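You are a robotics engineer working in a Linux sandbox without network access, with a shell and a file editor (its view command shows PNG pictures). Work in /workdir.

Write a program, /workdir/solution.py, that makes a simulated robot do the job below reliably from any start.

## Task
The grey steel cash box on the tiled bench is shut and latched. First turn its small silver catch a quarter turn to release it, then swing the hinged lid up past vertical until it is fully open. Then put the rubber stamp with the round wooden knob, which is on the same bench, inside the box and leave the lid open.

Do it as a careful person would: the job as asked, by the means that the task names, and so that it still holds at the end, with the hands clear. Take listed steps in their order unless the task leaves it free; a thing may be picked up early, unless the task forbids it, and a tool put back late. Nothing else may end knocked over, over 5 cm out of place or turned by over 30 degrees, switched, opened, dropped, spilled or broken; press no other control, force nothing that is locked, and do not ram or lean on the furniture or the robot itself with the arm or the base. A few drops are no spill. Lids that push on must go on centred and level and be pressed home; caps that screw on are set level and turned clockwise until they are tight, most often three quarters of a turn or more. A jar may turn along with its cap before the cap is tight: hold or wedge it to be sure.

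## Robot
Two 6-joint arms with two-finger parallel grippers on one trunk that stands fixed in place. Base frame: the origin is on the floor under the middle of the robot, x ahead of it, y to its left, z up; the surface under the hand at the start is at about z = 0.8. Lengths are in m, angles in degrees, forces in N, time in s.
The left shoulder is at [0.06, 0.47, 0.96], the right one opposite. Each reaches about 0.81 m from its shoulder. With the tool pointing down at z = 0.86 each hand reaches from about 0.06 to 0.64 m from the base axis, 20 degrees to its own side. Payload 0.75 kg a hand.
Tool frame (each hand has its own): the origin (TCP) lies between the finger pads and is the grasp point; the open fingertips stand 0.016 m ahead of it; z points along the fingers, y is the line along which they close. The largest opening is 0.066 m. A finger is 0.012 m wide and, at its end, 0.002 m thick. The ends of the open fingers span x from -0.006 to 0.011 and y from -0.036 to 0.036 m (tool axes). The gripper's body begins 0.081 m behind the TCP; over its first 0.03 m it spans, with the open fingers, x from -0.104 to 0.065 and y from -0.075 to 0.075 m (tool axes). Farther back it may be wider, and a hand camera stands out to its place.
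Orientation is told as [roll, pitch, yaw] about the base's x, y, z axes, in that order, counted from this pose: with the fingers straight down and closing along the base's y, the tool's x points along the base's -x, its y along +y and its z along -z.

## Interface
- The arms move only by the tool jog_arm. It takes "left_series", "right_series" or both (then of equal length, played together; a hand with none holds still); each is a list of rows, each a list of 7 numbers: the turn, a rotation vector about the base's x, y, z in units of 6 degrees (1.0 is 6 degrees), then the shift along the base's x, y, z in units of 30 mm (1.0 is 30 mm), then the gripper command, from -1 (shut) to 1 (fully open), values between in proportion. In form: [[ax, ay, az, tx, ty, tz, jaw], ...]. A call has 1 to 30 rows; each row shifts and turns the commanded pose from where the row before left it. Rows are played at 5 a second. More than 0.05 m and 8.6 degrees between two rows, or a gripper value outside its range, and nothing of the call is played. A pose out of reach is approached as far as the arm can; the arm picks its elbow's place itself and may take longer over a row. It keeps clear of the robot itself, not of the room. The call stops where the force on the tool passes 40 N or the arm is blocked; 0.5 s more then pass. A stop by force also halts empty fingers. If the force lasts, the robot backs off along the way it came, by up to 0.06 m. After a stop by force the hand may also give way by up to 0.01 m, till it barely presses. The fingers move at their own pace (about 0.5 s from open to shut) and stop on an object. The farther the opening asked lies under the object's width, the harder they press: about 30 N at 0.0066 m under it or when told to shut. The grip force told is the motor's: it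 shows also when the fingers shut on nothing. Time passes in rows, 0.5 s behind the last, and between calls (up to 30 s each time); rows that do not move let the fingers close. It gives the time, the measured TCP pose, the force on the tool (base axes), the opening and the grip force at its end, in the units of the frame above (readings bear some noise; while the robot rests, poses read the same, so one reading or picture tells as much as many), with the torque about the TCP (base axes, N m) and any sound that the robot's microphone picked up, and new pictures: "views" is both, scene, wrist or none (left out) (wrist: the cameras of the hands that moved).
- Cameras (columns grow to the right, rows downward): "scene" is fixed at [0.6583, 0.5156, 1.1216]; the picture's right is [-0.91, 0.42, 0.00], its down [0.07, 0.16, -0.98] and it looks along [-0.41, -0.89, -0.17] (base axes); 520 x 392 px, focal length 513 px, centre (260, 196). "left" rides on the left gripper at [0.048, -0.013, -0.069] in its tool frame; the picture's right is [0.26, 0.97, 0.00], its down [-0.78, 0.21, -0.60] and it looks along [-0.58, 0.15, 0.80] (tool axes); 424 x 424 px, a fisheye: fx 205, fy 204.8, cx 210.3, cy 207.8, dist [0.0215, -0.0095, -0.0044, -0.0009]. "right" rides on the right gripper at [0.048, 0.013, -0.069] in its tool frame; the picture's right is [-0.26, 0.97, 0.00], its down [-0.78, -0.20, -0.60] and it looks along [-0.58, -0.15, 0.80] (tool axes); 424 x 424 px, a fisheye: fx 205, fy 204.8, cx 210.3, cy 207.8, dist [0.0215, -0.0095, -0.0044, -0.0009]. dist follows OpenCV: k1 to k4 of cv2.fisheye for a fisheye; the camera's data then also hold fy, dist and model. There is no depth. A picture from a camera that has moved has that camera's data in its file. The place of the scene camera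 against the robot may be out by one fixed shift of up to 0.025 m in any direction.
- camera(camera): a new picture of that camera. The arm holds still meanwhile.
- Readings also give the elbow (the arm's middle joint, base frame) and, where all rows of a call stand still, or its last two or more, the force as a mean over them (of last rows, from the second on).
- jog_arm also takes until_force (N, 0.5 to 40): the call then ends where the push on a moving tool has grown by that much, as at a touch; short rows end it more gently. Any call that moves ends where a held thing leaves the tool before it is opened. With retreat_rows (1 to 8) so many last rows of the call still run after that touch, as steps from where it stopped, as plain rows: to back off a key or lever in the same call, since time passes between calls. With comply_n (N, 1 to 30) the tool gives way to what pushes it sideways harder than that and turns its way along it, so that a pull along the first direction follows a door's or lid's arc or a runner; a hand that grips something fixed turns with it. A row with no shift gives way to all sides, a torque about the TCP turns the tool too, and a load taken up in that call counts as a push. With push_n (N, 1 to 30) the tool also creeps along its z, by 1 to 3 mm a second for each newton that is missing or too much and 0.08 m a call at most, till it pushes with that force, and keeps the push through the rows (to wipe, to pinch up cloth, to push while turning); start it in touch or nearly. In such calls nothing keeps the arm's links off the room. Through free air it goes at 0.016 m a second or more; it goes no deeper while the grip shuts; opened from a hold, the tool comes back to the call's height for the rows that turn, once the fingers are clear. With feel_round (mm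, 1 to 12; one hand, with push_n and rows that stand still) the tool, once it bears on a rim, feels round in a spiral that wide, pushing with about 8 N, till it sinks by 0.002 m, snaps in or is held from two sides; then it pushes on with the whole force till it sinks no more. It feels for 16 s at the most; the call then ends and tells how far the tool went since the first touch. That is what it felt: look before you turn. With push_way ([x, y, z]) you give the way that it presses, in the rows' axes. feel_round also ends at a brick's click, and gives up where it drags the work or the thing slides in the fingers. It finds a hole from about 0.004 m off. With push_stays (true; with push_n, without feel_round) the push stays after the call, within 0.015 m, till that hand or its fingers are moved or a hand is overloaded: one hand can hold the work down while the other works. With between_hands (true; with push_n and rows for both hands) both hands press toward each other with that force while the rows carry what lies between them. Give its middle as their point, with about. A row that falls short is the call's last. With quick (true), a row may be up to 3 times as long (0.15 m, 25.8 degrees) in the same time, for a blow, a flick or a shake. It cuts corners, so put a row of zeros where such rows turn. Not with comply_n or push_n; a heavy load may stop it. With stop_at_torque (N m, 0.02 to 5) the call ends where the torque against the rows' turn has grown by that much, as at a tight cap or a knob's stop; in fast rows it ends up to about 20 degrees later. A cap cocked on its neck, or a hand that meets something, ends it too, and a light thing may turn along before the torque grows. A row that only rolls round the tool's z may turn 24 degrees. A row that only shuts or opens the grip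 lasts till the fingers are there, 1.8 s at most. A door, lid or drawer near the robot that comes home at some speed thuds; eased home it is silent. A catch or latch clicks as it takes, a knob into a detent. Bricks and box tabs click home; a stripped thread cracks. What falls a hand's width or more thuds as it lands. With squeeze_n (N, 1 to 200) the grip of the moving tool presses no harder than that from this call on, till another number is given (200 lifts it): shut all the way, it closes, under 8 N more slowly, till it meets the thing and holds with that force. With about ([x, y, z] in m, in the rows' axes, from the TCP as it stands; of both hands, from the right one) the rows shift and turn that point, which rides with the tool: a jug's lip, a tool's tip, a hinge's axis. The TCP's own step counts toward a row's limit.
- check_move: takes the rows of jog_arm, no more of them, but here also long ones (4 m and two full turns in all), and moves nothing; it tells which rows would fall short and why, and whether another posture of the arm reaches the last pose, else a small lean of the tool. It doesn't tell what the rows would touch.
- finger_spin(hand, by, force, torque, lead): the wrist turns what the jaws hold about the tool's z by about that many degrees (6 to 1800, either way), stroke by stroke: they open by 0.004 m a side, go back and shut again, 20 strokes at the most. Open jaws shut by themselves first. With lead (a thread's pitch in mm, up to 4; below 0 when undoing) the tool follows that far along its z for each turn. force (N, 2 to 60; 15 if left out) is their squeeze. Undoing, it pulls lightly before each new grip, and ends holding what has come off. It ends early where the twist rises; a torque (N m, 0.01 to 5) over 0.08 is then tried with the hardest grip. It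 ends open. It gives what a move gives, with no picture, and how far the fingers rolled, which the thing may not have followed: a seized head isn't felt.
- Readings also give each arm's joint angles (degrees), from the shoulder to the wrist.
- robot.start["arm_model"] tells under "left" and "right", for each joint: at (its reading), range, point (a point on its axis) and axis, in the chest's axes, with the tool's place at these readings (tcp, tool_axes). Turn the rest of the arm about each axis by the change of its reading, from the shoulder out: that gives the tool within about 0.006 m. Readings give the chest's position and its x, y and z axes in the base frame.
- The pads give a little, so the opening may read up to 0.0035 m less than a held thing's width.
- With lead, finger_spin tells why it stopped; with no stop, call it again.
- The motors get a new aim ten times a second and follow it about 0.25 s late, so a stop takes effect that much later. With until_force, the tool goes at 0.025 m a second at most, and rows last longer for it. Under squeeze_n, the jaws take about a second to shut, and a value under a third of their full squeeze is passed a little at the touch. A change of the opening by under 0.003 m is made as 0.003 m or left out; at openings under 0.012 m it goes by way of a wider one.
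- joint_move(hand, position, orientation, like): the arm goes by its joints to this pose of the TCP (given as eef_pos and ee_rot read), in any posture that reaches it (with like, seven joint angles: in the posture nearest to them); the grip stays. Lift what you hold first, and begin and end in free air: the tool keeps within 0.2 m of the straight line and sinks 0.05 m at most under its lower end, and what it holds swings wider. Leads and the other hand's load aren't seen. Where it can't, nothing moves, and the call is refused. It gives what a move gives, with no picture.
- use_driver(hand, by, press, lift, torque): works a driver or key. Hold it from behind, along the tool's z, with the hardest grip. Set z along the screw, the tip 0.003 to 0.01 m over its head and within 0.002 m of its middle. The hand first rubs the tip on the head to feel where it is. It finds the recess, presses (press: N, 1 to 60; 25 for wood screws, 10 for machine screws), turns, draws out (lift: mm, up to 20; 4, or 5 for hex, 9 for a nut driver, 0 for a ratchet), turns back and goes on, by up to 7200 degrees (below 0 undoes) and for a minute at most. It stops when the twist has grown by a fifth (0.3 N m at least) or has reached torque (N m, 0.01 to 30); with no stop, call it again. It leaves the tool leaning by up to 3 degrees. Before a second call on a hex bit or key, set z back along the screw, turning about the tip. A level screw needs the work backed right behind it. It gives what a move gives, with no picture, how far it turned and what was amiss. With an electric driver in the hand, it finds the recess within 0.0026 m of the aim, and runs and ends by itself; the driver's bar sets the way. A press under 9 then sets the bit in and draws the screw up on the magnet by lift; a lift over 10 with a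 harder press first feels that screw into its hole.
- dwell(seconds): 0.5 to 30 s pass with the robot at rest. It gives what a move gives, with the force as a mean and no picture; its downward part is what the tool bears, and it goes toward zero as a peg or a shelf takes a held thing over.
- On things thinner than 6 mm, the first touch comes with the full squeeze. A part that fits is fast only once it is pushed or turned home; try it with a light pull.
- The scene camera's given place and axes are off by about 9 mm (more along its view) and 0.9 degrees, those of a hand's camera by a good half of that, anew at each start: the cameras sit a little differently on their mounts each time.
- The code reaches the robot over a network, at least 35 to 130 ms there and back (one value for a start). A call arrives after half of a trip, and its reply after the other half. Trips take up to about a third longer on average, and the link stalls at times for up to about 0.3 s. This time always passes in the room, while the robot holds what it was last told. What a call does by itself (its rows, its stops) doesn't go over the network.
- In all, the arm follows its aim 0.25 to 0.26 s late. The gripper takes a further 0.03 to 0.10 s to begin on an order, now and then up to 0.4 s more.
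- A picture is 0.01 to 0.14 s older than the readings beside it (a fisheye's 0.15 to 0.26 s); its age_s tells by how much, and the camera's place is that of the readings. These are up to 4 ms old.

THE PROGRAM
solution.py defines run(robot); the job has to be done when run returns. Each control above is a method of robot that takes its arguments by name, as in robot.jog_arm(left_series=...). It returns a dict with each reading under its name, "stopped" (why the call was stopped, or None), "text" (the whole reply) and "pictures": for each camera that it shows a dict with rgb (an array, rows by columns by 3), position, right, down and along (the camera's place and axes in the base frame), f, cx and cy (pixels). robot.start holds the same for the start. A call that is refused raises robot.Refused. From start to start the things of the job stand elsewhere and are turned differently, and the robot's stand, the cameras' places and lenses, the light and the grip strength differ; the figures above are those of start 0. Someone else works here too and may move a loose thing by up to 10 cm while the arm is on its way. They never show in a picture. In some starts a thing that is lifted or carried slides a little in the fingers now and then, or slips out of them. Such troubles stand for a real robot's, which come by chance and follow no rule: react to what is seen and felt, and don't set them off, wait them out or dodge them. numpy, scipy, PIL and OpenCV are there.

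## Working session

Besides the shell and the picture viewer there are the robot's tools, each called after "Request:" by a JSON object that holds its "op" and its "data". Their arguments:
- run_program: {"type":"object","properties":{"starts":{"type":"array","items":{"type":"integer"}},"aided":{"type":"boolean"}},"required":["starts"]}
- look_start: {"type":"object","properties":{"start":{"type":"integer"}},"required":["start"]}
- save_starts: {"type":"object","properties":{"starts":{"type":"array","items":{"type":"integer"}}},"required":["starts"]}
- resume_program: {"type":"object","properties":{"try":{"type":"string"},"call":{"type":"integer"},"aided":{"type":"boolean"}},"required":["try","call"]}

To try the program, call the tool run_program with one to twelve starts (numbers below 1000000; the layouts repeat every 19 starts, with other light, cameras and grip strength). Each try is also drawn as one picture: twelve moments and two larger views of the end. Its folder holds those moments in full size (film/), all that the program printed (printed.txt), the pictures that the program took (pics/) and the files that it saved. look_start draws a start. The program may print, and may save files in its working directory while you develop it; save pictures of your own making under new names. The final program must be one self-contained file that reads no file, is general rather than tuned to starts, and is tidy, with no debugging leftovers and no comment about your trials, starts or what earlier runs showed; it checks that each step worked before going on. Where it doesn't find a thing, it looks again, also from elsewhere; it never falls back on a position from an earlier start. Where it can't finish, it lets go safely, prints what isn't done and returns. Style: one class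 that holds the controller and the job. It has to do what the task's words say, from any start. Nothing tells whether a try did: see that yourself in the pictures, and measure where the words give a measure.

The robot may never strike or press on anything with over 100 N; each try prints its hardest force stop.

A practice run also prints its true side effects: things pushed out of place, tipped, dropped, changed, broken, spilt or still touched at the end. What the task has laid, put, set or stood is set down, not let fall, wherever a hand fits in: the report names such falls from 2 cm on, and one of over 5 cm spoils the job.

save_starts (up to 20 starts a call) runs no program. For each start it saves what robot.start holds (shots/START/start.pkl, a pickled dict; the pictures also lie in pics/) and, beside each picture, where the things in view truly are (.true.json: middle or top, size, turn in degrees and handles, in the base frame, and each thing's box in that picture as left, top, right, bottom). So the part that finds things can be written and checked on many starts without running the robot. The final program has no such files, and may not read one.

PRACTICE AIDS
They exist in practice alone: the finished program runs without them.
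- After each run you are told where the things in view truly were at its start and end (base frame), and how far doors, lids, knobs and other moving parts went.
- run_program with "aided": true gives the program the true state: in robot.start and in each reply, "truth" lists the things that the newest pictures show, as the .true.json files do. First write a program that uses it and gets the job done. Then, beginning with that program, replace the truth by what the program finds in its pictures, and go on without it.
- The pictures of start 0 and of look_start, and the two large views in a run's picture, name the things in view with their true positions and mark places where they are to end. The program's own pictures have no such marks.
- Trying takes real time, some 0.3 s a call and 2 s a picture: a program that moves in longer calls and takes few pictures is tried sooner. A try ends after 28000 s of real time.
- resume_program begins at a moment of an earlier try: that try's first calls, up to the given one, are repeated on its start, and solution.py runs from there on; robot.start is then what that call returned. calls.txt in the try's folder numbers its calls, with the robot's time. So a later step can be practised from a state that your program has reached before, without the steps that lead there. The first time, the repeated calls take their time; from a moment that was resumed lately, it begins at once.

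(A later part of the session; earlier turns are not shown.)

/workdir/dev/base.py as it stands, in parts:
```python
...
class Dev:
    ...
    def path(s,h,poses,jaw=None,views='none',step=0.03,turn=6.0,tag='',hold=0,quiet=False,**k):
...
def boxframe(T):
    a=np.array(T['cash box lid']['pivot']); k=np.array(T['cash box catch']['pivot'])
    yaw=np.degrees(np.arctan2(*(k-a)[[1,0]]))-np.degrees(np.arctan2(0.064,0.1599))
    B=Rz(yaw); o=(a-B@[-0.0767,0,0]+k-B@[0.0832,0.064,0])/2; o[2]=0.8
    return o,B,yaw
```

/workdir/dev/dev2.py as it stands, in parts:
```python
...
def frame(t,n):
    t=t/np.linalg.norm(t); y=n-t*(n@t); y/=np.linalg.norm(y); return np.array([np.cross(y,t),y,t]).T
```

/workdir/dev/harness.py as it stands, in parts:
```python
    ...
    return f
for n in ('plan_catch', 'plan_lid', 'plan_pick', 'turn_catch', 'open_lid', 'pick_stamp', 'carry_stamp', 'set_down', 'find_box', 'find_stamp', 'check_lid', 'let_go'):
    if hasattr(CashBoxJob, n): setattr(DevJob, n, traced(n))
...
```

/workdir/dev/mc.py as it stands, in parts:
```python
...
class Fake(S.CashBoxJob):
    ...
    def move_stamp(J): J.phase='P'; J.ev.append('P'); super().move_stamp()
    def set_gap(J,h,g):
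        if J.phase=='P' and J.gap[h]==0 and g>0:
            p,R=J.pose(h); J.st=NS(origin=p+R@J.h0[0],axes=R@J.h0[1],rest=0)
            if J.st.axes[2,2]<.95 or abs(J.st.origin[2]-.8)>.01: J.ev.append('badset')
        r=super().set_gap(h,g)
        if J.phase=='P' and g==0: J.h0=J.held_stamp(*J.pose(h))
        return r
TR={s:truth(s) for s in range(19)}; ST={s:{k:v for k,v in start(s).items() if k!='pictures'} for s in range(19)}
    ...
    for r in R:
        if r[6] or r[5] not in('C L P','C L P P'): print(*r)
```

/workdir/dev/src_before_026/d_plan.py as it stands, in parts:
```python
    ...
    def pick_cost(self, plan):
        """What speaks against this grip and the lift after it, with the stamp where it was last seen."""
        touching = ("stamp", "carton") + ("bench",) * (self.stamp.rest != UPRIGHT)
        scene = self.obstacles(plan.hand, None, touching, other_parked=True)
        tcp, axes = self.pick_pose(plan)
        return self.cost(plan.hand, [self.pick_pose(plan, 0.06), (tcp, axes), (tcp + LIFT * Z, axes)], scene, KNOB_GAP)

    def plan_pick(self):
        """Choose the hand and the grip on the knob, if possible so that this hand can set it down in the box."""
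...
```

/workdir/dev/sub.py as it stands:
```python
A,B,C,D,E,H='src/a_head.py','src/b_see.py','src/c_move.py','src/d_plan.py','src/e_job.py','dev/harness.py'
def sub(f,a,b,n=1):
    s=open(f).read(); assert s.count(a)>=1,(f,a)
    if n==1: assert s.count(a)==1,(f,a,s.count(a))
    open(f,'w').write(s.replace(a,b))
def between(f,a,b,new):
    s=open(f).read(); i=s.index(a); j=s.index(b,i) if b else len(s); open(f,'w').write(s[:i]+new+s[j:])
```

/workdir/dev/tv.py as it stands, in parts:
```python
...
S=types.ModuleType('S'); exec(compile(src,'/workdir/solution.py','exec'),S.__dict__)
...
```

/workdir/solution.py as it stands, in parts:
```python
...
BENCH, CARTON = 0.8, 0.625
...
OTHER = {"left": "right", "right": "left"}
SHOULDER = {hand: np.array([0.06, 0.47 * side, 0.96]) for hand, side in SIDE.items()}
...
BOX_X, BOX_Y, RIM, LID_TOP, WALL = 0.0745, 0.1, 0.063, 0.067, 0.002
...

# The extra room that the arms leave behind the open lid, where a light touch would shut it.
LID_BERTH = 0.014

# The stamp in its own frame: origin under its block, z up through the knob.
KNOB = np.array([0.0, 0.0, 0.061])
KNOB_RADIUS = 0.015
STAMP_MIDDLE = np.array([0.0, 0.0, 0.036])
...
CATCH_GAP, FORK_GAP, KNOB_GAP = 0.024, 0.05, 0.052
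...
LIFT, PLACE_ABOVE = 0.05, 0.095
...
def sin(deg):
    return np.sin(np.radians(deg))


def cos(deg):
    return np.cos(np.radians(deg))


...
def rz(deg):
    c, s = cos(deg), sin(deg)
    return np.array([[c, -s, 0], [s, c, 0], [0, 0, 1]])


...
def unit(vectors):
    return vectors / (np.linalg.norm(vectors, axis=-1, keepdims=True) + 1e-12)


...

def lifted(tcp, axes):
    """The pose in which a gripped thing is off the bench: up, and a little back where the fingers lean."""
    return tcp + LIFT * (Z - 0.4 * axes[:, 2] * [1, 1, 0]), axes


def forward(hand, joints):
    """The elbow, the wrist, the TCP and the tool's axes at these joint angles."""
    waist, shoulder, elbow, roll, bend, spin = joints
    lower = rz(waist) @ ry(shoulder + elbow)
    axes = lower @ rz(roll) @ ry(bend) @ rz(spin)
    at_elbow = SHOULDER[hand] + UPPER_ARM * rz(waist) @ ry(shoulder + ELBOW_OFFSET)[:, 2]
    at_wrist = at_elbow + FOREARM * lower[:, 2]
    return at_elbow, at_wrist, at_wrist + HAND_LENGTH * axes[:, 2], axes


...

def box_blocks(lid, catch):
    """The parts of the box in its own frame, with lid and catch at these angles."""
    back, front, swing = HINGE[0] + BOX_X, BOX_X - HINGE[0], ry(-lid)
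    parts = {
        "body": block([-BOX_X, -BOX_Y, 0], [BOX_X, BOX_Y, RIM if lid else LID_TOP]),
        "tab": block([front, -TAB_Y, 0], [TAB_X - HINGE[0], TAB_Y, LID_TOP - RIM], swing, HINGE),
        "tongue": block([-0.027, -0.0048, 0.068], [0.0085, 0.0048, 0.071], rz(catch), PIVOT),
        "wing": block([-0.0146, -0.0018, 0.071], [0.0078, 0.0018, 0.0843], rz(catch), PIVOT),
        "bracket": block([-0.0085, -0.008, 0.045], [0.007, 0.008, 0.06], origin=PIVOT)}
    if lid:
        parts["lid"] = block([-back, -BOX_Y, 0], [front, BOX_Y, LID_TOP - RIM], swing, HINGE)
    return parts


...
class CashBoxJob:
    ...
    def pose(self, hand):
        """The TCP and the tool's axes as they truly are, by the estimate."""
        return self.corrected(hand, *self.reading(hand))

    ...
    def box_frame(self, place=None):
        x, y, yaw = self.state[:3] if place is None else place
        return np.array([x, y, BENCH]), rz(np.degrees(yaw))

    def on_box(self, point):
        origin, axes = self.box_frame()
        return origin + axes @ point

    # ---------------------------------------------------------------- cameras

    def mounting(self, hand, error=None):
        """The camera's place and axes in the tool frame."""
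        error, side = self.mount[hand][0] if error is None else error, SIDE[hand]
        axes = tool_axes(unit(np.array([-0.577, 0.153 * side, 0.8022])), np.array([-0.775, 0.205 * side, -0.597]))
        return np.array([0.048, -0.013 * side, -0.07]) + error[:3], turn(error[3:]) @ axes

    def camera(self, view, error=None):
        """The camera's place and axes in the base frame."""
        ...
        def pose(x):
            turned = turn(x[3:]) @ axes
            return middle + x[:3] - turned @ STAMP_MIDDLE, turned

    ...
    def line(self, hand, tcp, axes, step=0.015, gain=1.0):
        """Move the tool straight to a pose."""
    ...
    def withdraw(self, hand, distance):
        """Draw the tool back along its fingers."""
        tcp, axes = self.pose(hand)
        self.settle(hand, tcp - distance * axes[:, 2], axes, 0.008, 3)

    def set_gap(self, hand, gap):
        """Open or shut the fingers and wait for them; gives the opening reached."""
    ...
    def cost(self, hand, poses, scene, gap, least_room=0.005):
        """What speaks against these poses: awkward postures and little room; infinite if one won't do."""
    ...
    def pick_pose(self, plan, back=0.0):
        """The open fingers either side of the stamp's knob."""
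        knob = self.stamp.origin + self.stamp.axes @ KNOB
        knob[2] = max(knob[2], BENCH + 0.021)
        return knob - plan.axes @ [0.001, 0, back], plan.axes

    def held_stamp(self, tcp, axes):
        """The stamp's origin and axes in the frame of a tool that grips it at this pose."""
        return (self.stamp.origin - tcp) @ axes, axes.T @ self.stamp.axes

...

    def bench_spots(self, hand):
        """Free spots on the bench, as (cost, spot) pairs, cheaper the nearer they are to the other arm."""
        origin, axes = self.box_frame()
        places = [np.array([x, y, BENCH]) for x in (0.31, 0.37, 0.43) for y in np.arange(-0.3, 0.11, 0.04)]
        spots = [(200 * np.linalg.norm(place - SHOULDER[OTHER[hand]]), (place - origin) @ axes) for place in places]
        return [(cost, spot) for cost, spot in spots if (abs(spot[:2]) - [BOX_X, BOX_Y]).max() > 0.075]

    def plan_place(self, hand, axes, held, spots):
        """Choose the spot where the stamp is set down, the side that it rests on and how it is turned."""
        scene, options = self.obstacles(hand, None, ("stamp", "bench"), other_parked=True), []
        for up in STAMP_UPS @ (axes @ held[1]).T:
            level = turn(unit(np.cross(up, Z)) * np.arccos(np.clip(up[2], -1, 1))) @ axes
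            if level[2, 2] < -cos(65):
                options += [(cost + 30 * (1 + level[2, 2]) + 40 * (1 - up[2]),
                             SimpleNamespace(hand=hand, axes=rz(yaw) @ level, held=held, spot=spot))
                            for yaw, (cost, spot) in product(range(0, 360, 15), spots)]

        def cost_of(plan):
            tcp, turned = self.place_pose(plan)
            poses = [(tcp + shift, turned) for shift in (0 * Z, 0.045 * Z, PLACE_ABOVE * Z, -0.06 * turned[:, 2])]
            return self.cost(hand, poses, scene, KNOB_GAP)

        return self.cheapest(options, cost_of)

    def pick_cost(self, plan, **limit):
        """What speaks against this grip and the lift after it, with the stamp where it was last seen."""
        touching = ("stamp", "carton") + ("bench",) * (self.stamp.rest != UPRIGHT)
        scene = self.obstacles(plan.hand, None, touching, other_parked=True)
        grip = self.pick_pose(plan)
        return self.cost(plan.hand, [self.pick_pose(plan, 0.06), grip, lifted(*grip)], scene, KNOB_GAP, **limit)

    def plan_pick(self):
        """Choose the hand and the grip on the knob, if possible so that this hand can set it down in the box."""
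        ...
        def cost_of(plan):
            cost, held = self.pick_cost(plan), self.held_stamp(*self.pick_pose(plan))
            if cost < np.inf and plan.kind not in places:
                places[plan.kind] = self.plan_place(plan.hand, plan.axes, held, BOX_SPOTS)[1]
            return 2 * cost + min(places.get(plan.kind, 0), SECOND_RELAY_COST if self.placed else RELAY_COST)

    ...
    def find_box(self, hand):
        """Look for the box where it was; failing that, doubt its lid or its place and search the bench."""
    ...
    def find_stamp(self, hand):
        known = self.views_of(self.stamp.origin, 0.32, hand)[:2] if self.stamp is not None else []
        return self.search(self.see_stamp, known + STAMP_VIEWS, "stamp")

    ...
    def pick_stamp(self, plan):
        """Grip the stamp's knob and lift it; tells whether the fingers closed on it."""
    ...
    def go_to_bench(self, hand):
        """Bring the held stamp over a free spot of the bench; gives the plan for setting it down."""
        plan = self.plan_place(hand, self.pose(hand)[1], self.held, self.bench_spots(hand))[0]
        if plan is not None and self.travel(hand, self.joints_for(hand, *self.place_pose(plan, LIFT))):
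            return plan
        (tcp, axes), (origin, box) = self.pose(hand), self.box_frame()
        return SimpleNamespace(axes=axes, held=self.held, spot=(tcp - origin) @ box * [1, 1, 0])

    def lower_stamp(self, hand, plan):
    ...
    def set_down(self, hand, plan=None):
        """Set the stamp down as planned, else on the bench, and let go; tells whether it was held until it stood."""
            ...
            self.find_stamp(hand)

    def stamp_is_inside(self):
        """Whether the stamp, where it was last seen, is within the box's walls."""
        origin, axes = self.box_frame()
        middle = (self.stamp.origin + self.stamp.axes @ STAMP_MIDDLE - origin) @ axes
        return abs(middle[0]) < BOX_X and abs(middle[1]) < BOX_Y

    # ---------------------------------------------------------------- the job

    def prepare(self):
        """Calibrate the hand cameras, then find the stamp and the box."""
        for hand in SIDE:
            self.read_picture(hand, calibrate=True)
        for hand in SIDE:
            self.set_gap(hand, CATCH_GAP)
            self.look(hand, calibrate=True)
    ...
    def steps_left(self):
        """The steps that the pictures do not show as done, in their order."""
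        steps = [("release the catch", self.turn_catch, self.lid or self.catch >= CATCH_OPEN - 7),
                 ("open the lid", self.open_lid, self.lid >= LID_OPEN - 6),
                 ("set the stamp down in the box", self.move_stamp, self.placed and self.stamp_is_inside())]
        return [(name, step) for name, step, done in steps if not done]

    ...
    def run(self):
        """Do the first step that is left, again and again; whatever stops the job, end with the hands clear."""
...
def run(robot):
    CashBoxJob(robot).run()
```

View /workdir/pics/b.png

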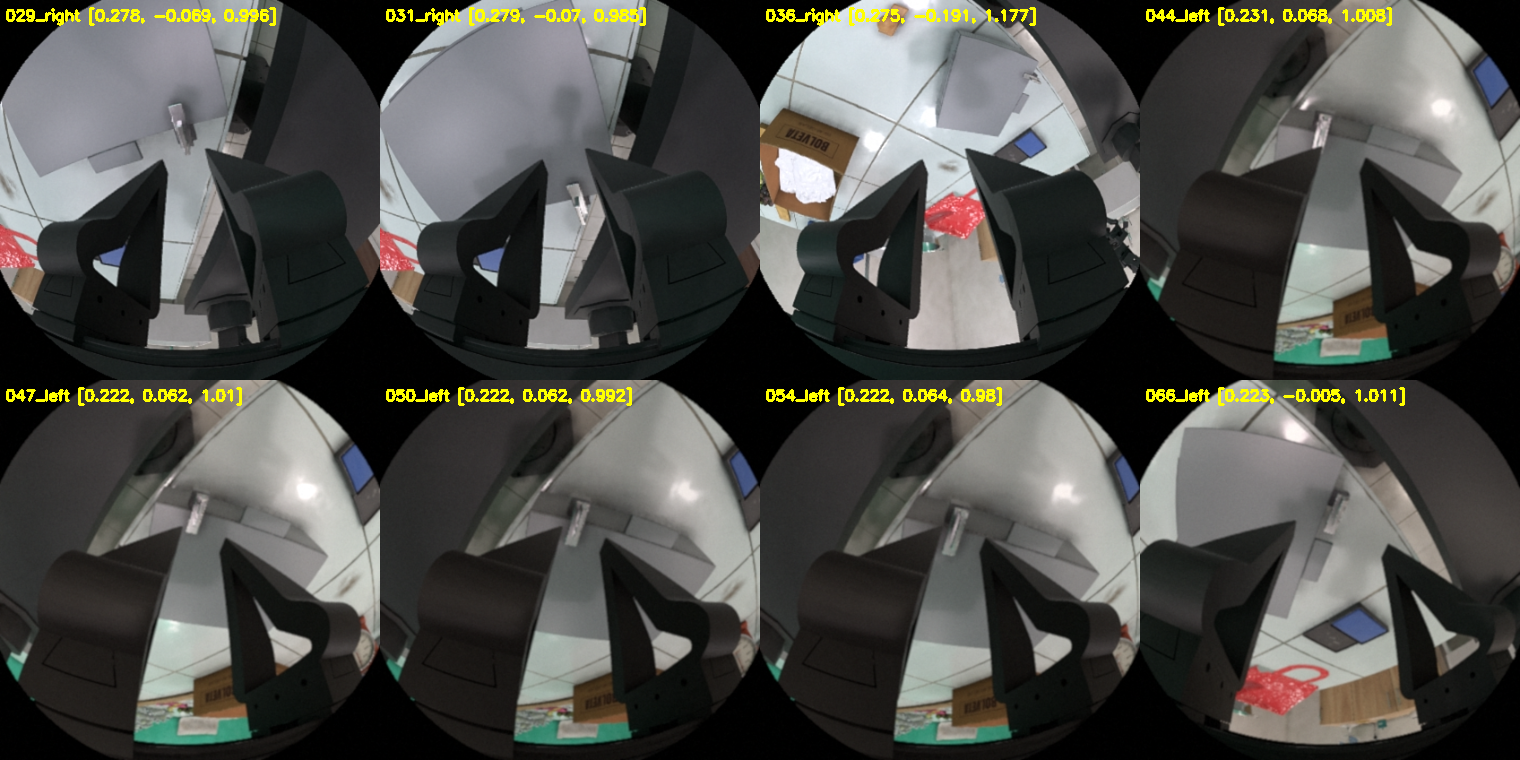

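Request:
{"op": "run_program", "data": {"starts": [210,211,212,213,214,215,216,217,218,224,243,239]}}

```text
start 210: the program ran to its end; ended at 197 s after 95 calls; force stops 0; side effects: none; picture: runs/028_start210/film.png
truly, at the start (base frame, m): cash box catch middle [0.311, 0.018, 0.873], turned to -0.0 degrees (shut 0.0, open 90.0); cash box lid middle [0.374, -0.056, 0.865], turned to -0.0 degrees (shut 0.0, open 100.0); rubber stamp middle [0.298, -0.258, 0.839], turned 90.0 degrees; cash box middle [0.374, -0.053, 0.834], turned 90.0 degrees; ink pad middle [0.41, 0.3, 0.808], turned -90.0 degrees
truly, at the end (base frame, m): cash box catch middle [0.321, 0.022, 0.873], turned to 90.0 degrees (shut 0.0, open 90.0); cash box lid middle [0.376, -0.153, 0.94], turned to 100.0 degrees (shut 0.0, open 100.0); rubber stamp middle [0.376, -0.055, 0.841], turned -59.0 degrees; cash box middle [0.377, -0.055, 0.834], turned 90.0 degrees; ink pad middle [0.41, 0.3, 0.808], turned -90.0 degrees
truly, parts that move: cash box catch turns from 0 (shut) to 90 (open) degrees: -0 at the start, -0 to 90 on the way, 90 at the end; cash box lid turns from 0 (shut) to 100 (open) degrees: -0 at the start, -0 to 100 on the way, 100 at the end; scale needle turns from -60 (shut) to 410 (open) degrees: -0 at the start, -0 to -0 on the way, -0 at the end

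start 211: the program ran to its end; ended at 217 s after 98 calls; force stops 0; side effects: none; picture: runs/028_start211/film.png
truly, at the start (base frame, m): cash box catch middle [0.45, -0.066, 0.873], turned to -0.0 degrees (shut 0.0, open 90.0); cash box lid middle [0.468, 0.029, 0.865], turned to -0.0 degrees (shut 0.0, open 100.0); rubber stamp middle [0.419, -0.227, 0.839], turned -154.0 degrees; cash box middle [0.465, 0.027, 0.834], turned -142.0 degrees; ink pad middle [0.46, 0.3, 0.808], turned -90.0 degrees
truly, at the end (base frame, m): cash box catch middle [0.444, -0.064, 0.873], turned to 90.0 degrees (shut 0.0, open 90.0); cash box lid middle [0.532, 0.097, 0.94], turned to 100.0 degrees (shut 0.0, open 100.0); rubber stamp middle [0.446, 0.018, 0.841], turned -47.0 degrees; cash box middle [0.461, 0.03, 0.834], turned -136.0 degrees; ink pad middle [0.46, 0.3, 0.808], turned -90.0 degrees
truly, parts that move: cash box catch turns from 0 (shut) to 90 (open) degrees: -0 at the start, -0 to 90 on the way, 90 at the end; cash box lid turns from 0 (shut) to 100 (open) degrees: -0 at the start, -0 to 100 on the way, 100 at the end; scale needle turns from -60 (shut) to 410 (open) degrees: -0 at the start, -0 to -0 on the way, -0 at the end; dial scale cradle slides from -2 (shut) to 16 (open) mm: -0 at the start, -0 to -0 on the way, -0 at the end; zero screw turns from -150 (shut) to 150 (open) degrees: 0 at the start, 0 to 0 on the way, 0 at the end

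start 212: the program ran to its end; ended at 241 s after 112 calls; force stops 0; side effects: none; picture: runs/028_start212/film.png
truly, at the start (base frame, m): cash box catch middle [0.456, 0.0, 0.873], turned to -0.0 degrees (shut 0.0, open 90.0); cash box lid middle [0.526, 0.068, 0.865], turned to -0.0 degrees (shut 0.0, open 100.0); rubber stamp middle [0.385, -0.108, 0.839], turned -39.0 degrees; cash box middle [0.523, 0.068, 0.834], turned -177.0 degrees; ink pad middle [0.41, 0.3, 0.808], turned -90.0 degrees
truly, at the end (base frame, m): cash box catch middle [0.376, 0.007, 0.873], turned to 90.0 degrees (shut 0.0, open 90.0); cash box lid middle [0.548, 0.074, 0.94], turned to 100.0 degrees (shut 0.0, open 100.0); rubber stamp middle [0.458, 0.067, 0.841], turned -36.0 degrees; cash box middle [0.45, 0.068, 0.834], turned -176.0 degrees; ink pad middle [0.41, 0.3, 0.808], turned -90.0 degrees
truly, parts that move: cash box catch turns from 0 (shut) to 90 (open) degrees: -0 at the start, -0 to 90 on the way, 90 at the end; cash box lid turns from 0 (shut) to 100 (open) degrees: -0 at the start, -0 to 100 on the way, 100 at the end; scale needle turns from -60 (shut) to 410 (open) degrees: -0 at the start, -0 to -0 on the way, -0 at the end; dial scale cradle slides from -2 (shut) to 16 (open) mm: -0 at the start, -0 to -0 on the way, -0 at the end; zero screw turns from -150 (shut) to 150 (open) degrees: 0 at the start, 0 to 0 on the way, 0 at the end

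start 213: the program ran to its end; ended at 222 s after 112 calls; force stops 0; side effects: none; picture: runs/028_start213/film.png
truly, at the start (base frame, m): cash box catch middle [0.481, -0.005, 0.873], turned to -0.0 degrees (shut 0.0, open 90.0); cash box lid middle [0.434, 0.08, 0.865], turned to -0.0 degrees (shut 0.0, open 100.0); rubber stamp middle [0.405, -0.255, 0.839], turned -166.0 degrees; cash box middle [0.434, 0.077, 0.834], turned -102.0 degrees; ink pad middle [0.46, 0.35, 0.808], turned -90.0 degrees
truly, at the end (base frame, m): cash box catch middle [0.431, -0.1, 0.873], turned to 90.0 degrees (shut 0.0, open 90.0); cash box lid middle [0.41, 0.083, 0.94], turned to 100.0 degrees (shut 0.0, open 100.0); rubber stamp middle [0.388, -0.03, 0.841], turned -125.0 degrees; cash box middle [0.391, -0.013, 0.834], turned -101.0 degrees; ink pad middle [0.46, 0.35, 0.808], turned -90.0 degrees
truly, parts that move: cash box catch turns from 0 (shut) to 90 (open) degrees: -0 at the start, -0 to 90 on the way, 90 at the end; cash box lid turns from 0 (shut) to 100 (open) degrees: -0 at the start, -0 to 100 on the way, 100 at the end

start 214: the program ran to its end; ended at 209 s after 96 calls; force stops 0; side effects: none; picture: runs/028_start214/film.png
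truly, at the start (base frame, m): cash box catch middle [0.528, 0.037, 0.873], turned to -0.0 degrees (shut 0.0, open 90.0); cash box lid middle [0.47, 0.115, 0.865], turned to -0.0 degrees (shut 0.0, open 100.0); rubber stamp middle [0.414, -0.281, 0.839], turned -58.0 degrees; cash box middle [0.47, 0.112, 0.834], turned -94.0 degrees; ink pad middle [0.41, 0.3, 0.808], turned -90.0 degrees
truly, at the end (base frame, m): cash box catch middle [0.524, 0.029, 0.873], turned to 85.4 degrees (shut 0.0, open 90.0); cash box lid middle [0.475, 0.206, 0.94], turned to 100.0 degrees (shut 0.0, open 100.0); rubber stamp middle [0.448, 0.091, 0.841], turned 62.0 degrees; cash box middle [0.471, 0.108, 0.834], turned -92.0 degrees; ink pad middle [0.41, 0.3, 0.808], turned -90.0 degrees
truly, parts that move: cash box catch turns from 0 (shut) to 90 (open) degrees: -0 at the start, -0 to 90 on the way, 85.4 at the end; cash box lid turns from 0 (shut) to 100 (open) degrees: -0 at the start, -0 to 100 on the way, 100 at the end; zero screw turns from -150 (shut) to 150 (open) degrees: 0 at the start, 0 to 0 on the way, 0 at the end; dial scale cradle slides from -2 (shut) to 16 (open) mm: -0 at the start, -0 to -0 on the way, -0 at the end; scale needle turns from -60 (shut) to 410 (open) degrees: -0 at the start, -0 to -0 on the way, -0 at the end

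start 215: the program ran to its end; ended at 298 s after 138 calls; force stops 0; side effects: none; picture: runs/028_start215/film.png
truly, at the start (base frame, m): cash box catch middle [0.436, 0.057, 0.873], turned to -0.0 degrees (shut 0.0, open 90.0); cash box lid middle [0.517, 0.111, 0.865], turned to -0.0 degrees (shut 0.0, open 100.0); rubber stamp middle [0.463, -0.145, 0.839], turned -103.0 degrees; cash box middle [0.514, 0.112, 0.834], turned 173.0 degrees; ink pad middle [0.41, 0.35, 0.808], turned -90.0 degrees
truly, at the end (base frame, m): cash box catch middle [0.509, 0.024, 0.873], turned to 90.0 degrees (shut 0.0, open 90.0); cash box lid middle [0.691, 0.053, 0.94], turned to 100.0 degrees (shut 0.0, open 100.0); rubber stamp middle [0.578, 0.092, 0.841], turned 107.0 degrees; cash box middle [0.594, 0.068, 0.834], turned 171.0 degrees; ink pad middle [0.41, 0.35, 0.808], turned -90.0 degrees
truly, parts that move: cash box catch turns from 0 (shut) to 90 (open) degrees: -0 at the start, -0 to 90 on the way, 90 at the end; cash box lid turns from 0 (shut) to 100 (open) degrees: -0 at the start, -0 to 100 on the way, 100 at the end; scale needle turns from -60 (shut) to 410 (open) degrees: -0 at the start, -0 to -0 on the way, -0 at the end; zero screw turns from -150 (shut) to 150 (open) degrees: 0 at the start, 0 to 0 on the way, 0 at the end; dial scale cradle slides from -2 (shut) to 16 (open) mm: -0 at the start, -0 to -0 on the way, -0 at the end

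start 216: the program ran to its end; ended at 56 s after 22 calls; force stops 0; side effects: none; picture: runs/028_start216/film.png
truly, at the start (base frame, m): cash box catch middle [0.401, -0.17, 0.873], turned to -0.0 degrees (shut 0.0, open 90.0); cash box lid middle [0.369, -0.077, 0.865], turned to -0.0 degrees (shut 0.0, open 100.0); rubber stamp middle [0.426, -0.316, 0.839], turned 135.0 degrees; cash box middle [0.368, -0.081, 0.834], turned -112.0 degrees; ink pad middle [0.41, 0.25, 0.808], turned -90.0 degrees
truly, at the end (base frame, m): cash box catch middle [0.407, -0.269, 0.873], turned to 0.0 degrees (shut 0.0, open 90.0); cash box lid middle [0.376, -0.177, 0.865], turned to -0.0 degrees (shut 0.0, open 100.0); rubber stamp middle [0.426, -0.316, 0.839], turned 135.0 degrees; cash box middle [0.374, -0.18, 0.834], turned -112.0 degrees; ink pad middle [0.41, 0.25, 0.808], turned -90.0 degrees
truly, parts that move: cash box catch turns from 0 (shut) to 90 (open) degrees: -0 at the start, -0 to -0 on the way, 0 at the end; cash box lid turns from 0 (shut) to 100 (open) degrees: -0 at the start, -0 to -0 on the way, -0 at the end
Stopped: the catch is out of reach
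Not done: release the catch
Not done: open the lid
Not done: set the stamp down in the box

start 217: the program ran to its end; ended at 192 s after 96 calls; force stops 0; side effects: none; picture: runs/028_start217/film.png
truly, at the start (base frame, m): cash box catch middle [0.384, -0.069, 0.873], turned to -0.0 degrees (shut 0.0, open 90.0); cash box lid middle [0.34, 0.018, 0.865], turned to -0.0 degrees (shut 0.0, open 100.0); rubber stamp middle [0.445, -0.375, 0.839], turned 70.0 degrees; cash box middle [0.339, 0.015, 0.834], turned -104.0 degrees; ink pad middle [0.41, 0.25, 0.808], turned -90.0 degrees
truly, at the end (base frame, m): cash box catch middle [0.38, -0.063, 0.873], turned to 90.0 degrees (shut 0.0, open 90.0); cash box lid middle [0.361, 0.12, 0.94], turned to 100.0 degrees (shut 0.0, open 100.0); rubber stamp middle [0.342, 0.028, 0.841], turned 99.0 degrees; cash box middle [0.341, 0.024, 0.834], turned -102.0 degrees; ink pad middle [0.41, 0.25, 0.808], turned -90.0 degrees
truly, parts that move: cash box catch turns from 0 (shut) to 90 (open) degrees: -0 at the start, -0 to 90 on the way, 90 at the end; cash box lid turns from 0 (shut) to 100 (open) degrees: -0 at the start, -0 to 100 on the way, 100 at the end

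start 218: the program ran to its end; ended at 215 s after 97 calls; force stops 1, the hardest at 40 N; side effects: none; picture: runs/028_start218/film.png
truly, at the start (base frame, m): cash box catch middle [0.45, -0.001, 0.873], turned to -0.0 degrees (shut 0.0, open 90.0); cash box lid middle [0.526, 0.06, 0.865], turned to -0.0 degrees (shut 0.0, open 100.0); rubber stamp middle [0.384, -0.242, 0.839], turned -81.0 degrees; cash box middle [0.523, 0.06, 0.834], turned 178.0 degrees; ink pad middle [0.46, 0.25, 0.808], turned -90.0 degrees
truly, at the end (base frame, m): cash box catch middle [0.443, 0.009, 0.873], turned to 89.2 degrees (shut 0.0, open 90.0); cash box lid middle [0.617, 0.068, 0.94], turned to 100.0 degrees (shut 0.0, open 100.0); rubber stamp middle [0.521, 0.02, 0.841], turned 33.0 degrees; cash box middle [0.519, 0.066, 0.834], turned -179.0 degrees; ink pad middle [0.46, 0.25, 0.808], turned -90.0 degrees
truly, parts that move: cash box catch turns from 0 (shut) to 90 (open) degrees: -0 at the start, -0 to 90 on the way, 89.2 at the end; cash box lid turns from 0 (shut) to 100 (open) degrees: -0 at the start, -0 to 100 on the way, 100 at the end; scale needle turns from -60 (shut) to 410 (open) degrees: -0 at the start, -0 to -0 on the way, -0 at the end; dial scale cradle slides from -2 (shut) to 16 (open) mm: -0 at the start, -0 to -0 on the way, -0 at the end; zero screw turns from -150 (shut) to 150 (open) degrees: 0 at the start, 0 to 0 on the way, 0 at the end

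start 224: the program ran to its end; ended at 230 s after 116 calls; force stops 0; side effects: none; picture: runs/028_start224/film.png
truly, at the start (base frame, m): cash box catch middle [0.27, -0.032, 0.873], turned to -0.0 degrees (shut 0.0, open 90.0); cash box lid middle [0.359, -0.073, 0.865], turned to -0.0 degrees (shut 0.0, open 100.0); rubber stamp middle [0.33, -0.235, 0.839], turned 5.0 degrees; cash box middle [0.357, -0.069, 0.834], turned 114.0 degrees; ink pad middle [0.41, 0.25, 0.808], turned -90.0 degrees
truly, at the end (base frame, m): cash box catch middle [0.338, 0.021, 0.873], turned to 90.0 degrees (shut 0.0, open 90.0); cash box lid middle [0.475, -0.102, 0.94], turned to 100.0 degrees (shut 0.0, open 100.0); rubber stamp middle [0.402, -0.036, 0.841], turned -50.0 degrees; cash box middle [0.425, -0.017, 0.834], turned 120.0 degrees; ink pad middle [0.41, 0.25, 0.808], turned -90.0 degrees
truly, parts that move: cash box catch turns from 0 (shut) to 90 (open) degrees: -0 at the start, -0 to 90 on the way, 90 at the end; cash box lid turns from 0 (shut) to 100 (open) degrees: -0 at the start, -0 to 100 on the way, 100 at the end; scale needle turns from -60 (shut) to 410 (open) degrees: -0 at the start, -0 to -0 on the way, -0 at the end

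start 243: the program ran to its end; ended at 235 s after 105 calls; force stops 0; side effects: none; picture: runs/028_start243/film.png
truly, at the start (base frame, m): cash box catch middle [0.27, -0.032, 0.873], turned to -0.0 degrees (shut 0.0, open 90.0); cash box lid middle [0.359, -0.073, 0.865], turned to -0.0 degrees (shut 0.0, open 100.0); rubber stamp middle [0.33, -0.235, 0.839], turned 5.0 degrees; cash box middle [0.357, -0.069, 0.834], turned 114.0 degrees; ink pad middle [0.41, 0.25, 0.808], turned -90.0 degrees
truly, at the end (base frame, m): cash box catch middle [0.328, -0.042, 0.873], turned to 90.0 degrees (shut 0.0, open 90.0); cash box lid middle [0.454, -0.177, 0.94], turned to 100.0 degrees (shut 0.0, open 100.0); rubber stamp middle [0.416, -0.089, 0.841], turned 6.0 degrees; cash box middle [0.412, -0.089, 0.834], turned 115.0 degrees; ink pad middle [0.41, 0.25, 0.808], turned -90.0 degrees
truly, parts that move: cash box catch turns from 0 (shut) to 90 (open) degrees: -0 at the start, -0 to 90 on the way, 90 at the end; cash box lid turns from 0 (shut) to 100 (open) degrees: -0 at the start, -0 to 100 on the way, 100 at the end

start 239: the program ran to its end; ended at 308 s after 135 calls; force stops 0; side effects: none; picture: runs/028_start239/film.png
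truly, at the start (base frame, m): cash box catch middle [0.483, -0.052, 0.873], turned to -0.0 degrees (shut 0.0, open 90.0); cash box lid middle [0.499, 0.044, 0.865], turned to -0.0 degrees (shut 0.0, open 100.0); rubber stamp middle [0.475, -0.382, 0.839], turned -153.0 degrees; cash box middle [0.496, 0.042, 0.834], turned -141.0 degrees; ink pad middle [0.46, 0.25, 0.808], turned -90.0 degrees
truly, at the end (base frame, m): cash box catch middle [0.548, -0.065, 0.873], turned to 90.0 degrees (shut 0.0, open 90.0); cash box lid middle [0.652, 0.087, 0.94], turned to 100.0 degrees (shut 0.0, open 100.0); rubber stamp middle [0.551, 0.067, 0.841], turned -61.0 degrees; cash box middle [0.575, 0.027, 0.834], turned -142.0 degrees; ink pad middle [0.46, 0.25, 0.808], turned -90.0 degrees
truly, parts that move: cash box catch turns from 0 (shut) to 90 (open) degrees: -0 at the start, -0 to 90 on the way, 90 at the end; cash box lid turns from 0 (shut) to 100 (open) degrees: -0 at the start, -0 to 100 on the way, 100 at the end; zero screw turns from -150 (shut) to 150 (open) degrees: 0 at the start, 0 to 0 on the way, 0 at the end; scale needle turns from -60 (shut) to 410 (open) degrees: -0 at the start, -0 to -0 on the way, -0 at the end; dial scale cradle slides from -2 (shut) to 16 (open) mm: -0 at the start, -0 to -0 on the way, -0 at the end
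```

View /workdir/runs/028_start216/film.png

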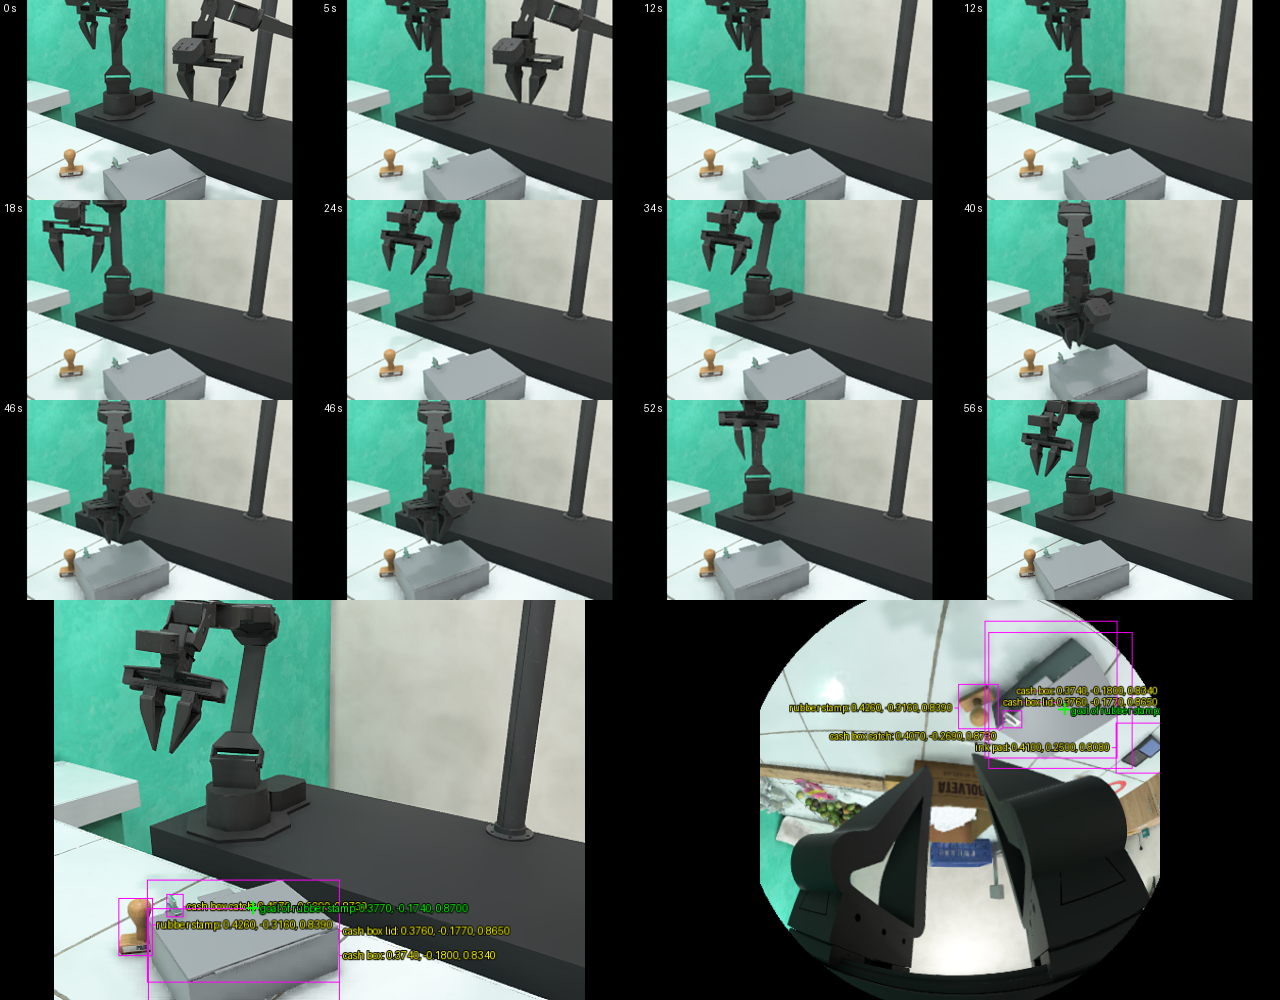

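```bash
cd /workdir && cp solution.py dev/final_v1.py && cp -r src dev/src_before_029 && python - <<'EOF'
import sys; sys.path.insert(0,'dev')
from sub import *
sub(A,'''# The extra room that the arms leave behind the open lid, where a light touch would shut it.
LID_BERTH = 0.014
''','''# The extra room that the arms leave behind the open lid, where a light touch would shut it.
LID_BERTH = 0.014

# The ground round the box, in its frame, that the hands and the open lid need free of the stamp.
FREE_LOW, FREE_HIGH = np.array([-BOX_X - 0.085, -BOX_Y - 0.05]), np.array([BOX_X + 0.06, BOX_Y + 0.05])
''')
between(A,'''def lifted(tcp, axes):''','''def forward(hand, joints):''','')
sub(A,'''def box_blocks(lid, catch):''','''def outside_box(point):
    """How far a point, given in the box's frame, lies outside the walls; below zero within them."""
    return max(abs(point[0]) - BOX_X, abs(point[1]) - BOX_Y)


def box_blocks(lid, catch):''')
sub(B,'''        return origin + axes @ point

''','''        return origin + axes @ point

    def from_box(self, point):
        origin, axes = self.box_frame()
        return (point - origin) @ axes

    def stamp_place(self):
        """The stamp's middle, where it was last seen, in the box's frame."""
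        return self.from_box(self.stamp.origin + self.stamp.axes @ STAMP_MIDDLE)

''')
sub(D,'''    def held_stamp(self, tcp, axes):''','''    def lift(self):
        """The shift that takes the stamp off the ground and, where it is next to the box, away from that."""
        place = self.stamp_place()
        beyond = np.sign(place) * (abs(place) - [BOX_X, BOX_Y, 1]).clip(0)
        return LIFT * (Z + 0.5 * (outside_box(place) < 0.1) * self.box_frame()[1] @ unit(beyond))

    def held_stamp(self, tcp, axes):''')
between(D,'''    def bench_spots(self, hand):''','''    def plan_place(self''','''    def bench_spots(self, hand):
        """Free spots on the bench as (cost, spot) pairs: well away from the shut box, or near the other arm."""
        spots = []
        for place in map(np.array, product((0.31, 0.37, 0.43, 0.49), np.arange(-0.42, 0.11, 0.04), [BENCH])):
            room = outside_box(self.from_box(place))
            to_own, to_other = (np.linalg.norm(place - SHOULDER[arm]) for arm in (hand, OTHER[hand]))
            if room > 0.075:
                spots.append((200 * to_other if self.lid else 20 * to_own - 400 * min(room, 0.17), self.from_box(place)))
        return spots

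''')
sub(D,'''        grip = self.pick_pose(plan)
        return self.cost(plan.hand, [self.pick_pose(plan, 0.06), grip, lifted(*grip)], scene, KNOB_GAP, **limit)
''','''        tcp, axes = self.pick_pose(plan)
        poses = [self.pick_pose(plan, 0.06), (tcp, axes), (tcp + self.lift(), axes)]
        return self.cost(plan.hand, poses, scene, KNOB_GAP, **limit)
''')
sub(D,'''            if cost < np.inf and plan.kind not in places:''','''            if cost < np.inf and self.lid and plan.kind not in places:''')
sub(E,'''        tcp, axes = self.pose(hand)
        self.held, self.stamp, self.placed = self.held_stamp(tcp, axes), None, False
        self.line(hand, *lifted(tcp, axes))
''','''        (tcp, axes), lift = self.pose(hand), self.lift()
        self.held, self.stamp, self.placed = self.held_stamp(tcp, axes), None, False
        self.line(hand, tcp + lift, axes)
''')
sub(E,'''        (tcp, axes), (origin, box) = self.pose(hand), self.box_frame()
        return SimpleNamespace(axes=axes, held=self.held, spot=(tcp - origin) @ box * [1, 1, 0])
''','''        tcp, axes = self.pose(hand)
        return SimpleNamespace(axes=axes, held=self.held, spot=self.from_box(tcp) * [1, 1, 0])
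''')
between(E,'''    def stamp_is_inside(self):''','''    # ---------------------------------------------------------------- the job''','''    def make_room(self):
        """Move the stamp to a free spot if it crowds the shut box; tells whether that was tried."""
        place = self.stamp_place()[:2]
        crowds = not self.lid and outside_box(place) > 0 and (FREE_LOW < place).all() and (place < FREE_HIGH).all()
        plan = self.plan_pick() if crowds else None
        if plan is not None:
            if self.pick_stamp(plan):
                self.set_down(plan.hand)
            self.find_stamp(plan.hand)
            self.find_box(plan.hand)
        return plan is not None

''')
sub(E,'''        steps = [("release''','''        stowed = self.placed and outside_box(self.stamp_place()) < 0
        steps = [("release''')
sub(E,'''self.placed and self.stamp_is_inside())]''','''stowed)]''')
sub(E,'''                    step()
''','''                    if not self.make_room():
                        step()
''')
sub(H,"'check_lid', 'let_go'","'check_lid', 'let_go', 'go_to_bench'")
EOF
awk 'length>120 {print FILENAME": "$0}' src/*.py
cat > dev/mc2.py <<'EOF'
from mc import *
def apart(loc,syaw):
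    pts=np.array([[x,y,0] for x in np.linspace(-.0295,.0295,13) for y in np.linspace(-.014,.014,7)])@S.rz(syaw).T+np.r_[loc,0]
    d=(abs(pts[:,:2])-[.0765,.1]).max(1).min()
    k=min(np.linalg.norm((abs(loc-c)-h).clip(0))-.015 for c,h in (([0,0],[.0745,.1]),([.0836,0],[.009,.0247]),([.083,.064],[.0085,.008])))
    return min(d,k)
def case(i):
    g=np.random.default_rng(i)
    while True:
        s=int(g.integers(19)); T=TR[s]; o,B,yaw=boxframe(T); st=T['rubber stamp']; c=np.array(st['centre'])
        a=g.uniform(0,6.283); d=g.uniform(.04,.1)*np.array([np.cos(a),np.sin(a)]); y=yaw+g.uniform(-8,8); p=o[:2]+d
        loc=(c[:2]-p)@S.rz(y)[:2,:2]; cor=p+(np.array([[1,1],[1,-1],[-1,1],[-1,-1]])*[.0745,.1])@S.rz(y)[:2,:2].T
        if apart(loc,st['yaw']-y)>.001 and S.outside_box(loc)<float(sys.argv[3]) and cor[:,0].min()>.2 and cor[:,0].max()<.69: return s,p,y,c,st['yaw'],loc
def one2(i):
    s,p,y,c,sy,loc=case(i)
    J=Fake(NS(start=ST[s],Refused=KeyError)); J.ev=[]; J.zmax=0; J.tilt=0; J.phase='0'; J.box=np.r_[p,np.radians(y)]; J.st=NS(origin=np.r_[c[:2],.8],axes=S.rz(sy),rest=0)
    out=io.StringIO(); J.picks=[]
    with contextlib.redirect_stdout(out): J.run()
    return i,s,p.round(3).tolist(),round(y),loc.round(3).tolist(),' '.join(J.ev),out.getvalue().split('\n')[0],round(J.zmax,3),J.picks
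if __name__=='__main__':
    R=mp.Pool(2).map(one2,range(int(sys.argv[1]),int(sys.argv[2])),1)
    from collections import Counter
    print(Counter((r[5][:40],r[6]) for r in R))
    print('zmax',np.percentile([r[7] for r in R],[50,75,90,100]))
    for r in R:
        if r[6] or r[5] not in('C L P','C L P P','R C L P','R C L P P') or any(p[1]>=40 or p[2]>14 for p in r[8]): print(*r)
EOF
python - <<'EOF'
s=open('/workdir/dev/mc.py').read()
s=s.replace("    def set_gap(J,h,g):","""    def pick_stamp(J,p):
        if not J.lid: J.phase='P'; J.ev.append('R')
        if hasattr(J,'picks'): J.picks.append((p.hand[0],p.kind[1],round(J.pick_cost(p))))
        return super().pick_stamp(p)
    def set_gap(J,h,g):""")
s=s.replace("('C L P','C L P P')","('C L P','C L P P','R C L P','R C L P P')")
open('/workdir/dev/mc.py','w').write(s)
EOF
cd dev && time python mc2.py 0 120 0.1
```

```text
src/d_plan.py:                 spots.append((200 * to_other if self.lid else 20 * to_own - 400 * min(room, 0.17), self.from_box(place)))
Counter({('C L P', ''): 70, ('R C L P', ''): 45, ('C L P P', ''): 3, ('R C L P P', ''): 2})
zmax [0.9775 1.     1.0785 1.182 ]
4 3 [0.463, 0.078] -173 [0.101, 0.174] C L P  0.982 [('l', 40, 5)]
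13 14 [0.54, 0.013] 90 [-0.139, 0.177] C L P  0.985 [('l', 40, 2)]
14 16 [0.47, 0.109] -134 [0.16, 0.167] C L P  0.983 [('r', 40, 3)]
25 14 [0.509, 0.036] 98 [-0.139, 0.167] C L P  0.976 [('l', 40, 5)]
29 3 [0.48, 0.063] -170 [0.124, 0.151] C L P  0.989 [('l', 40, 4)]
31 14 [0.514, 0.059] 95 [-0.17, 0.166] C L P  1.024 [('l', 40, 6)]
38 14 [0.533, 0.022] 93 [-0.139, 0.177] C L P  0.984 [('l', 40, 2)]
42 14 [0.527, 0.031] 99 [-0.13, 0.185] C L P  0.966 [('l', 40, 2)]
51 3 [0.471, 0.079] -171 [0.112, 0.172] C L P  0.967 [('l', 40, 2)]
62 16 [0.474, 0.106] -143 [0.134, 0.185] C L P  0.981 [('r', 40, 3)]
107 16 [0.478, 0.091] -143 [0.128, 0.171] C L P  0.97 [('r', 40, 3)]
108 14 [0.544, 0.027] 91 [-0.149, 0.184] C L P  0.984 [('l', 40, 2)]
real	3m9.547s
user	6m15.587s
sys	0m0.159s
```

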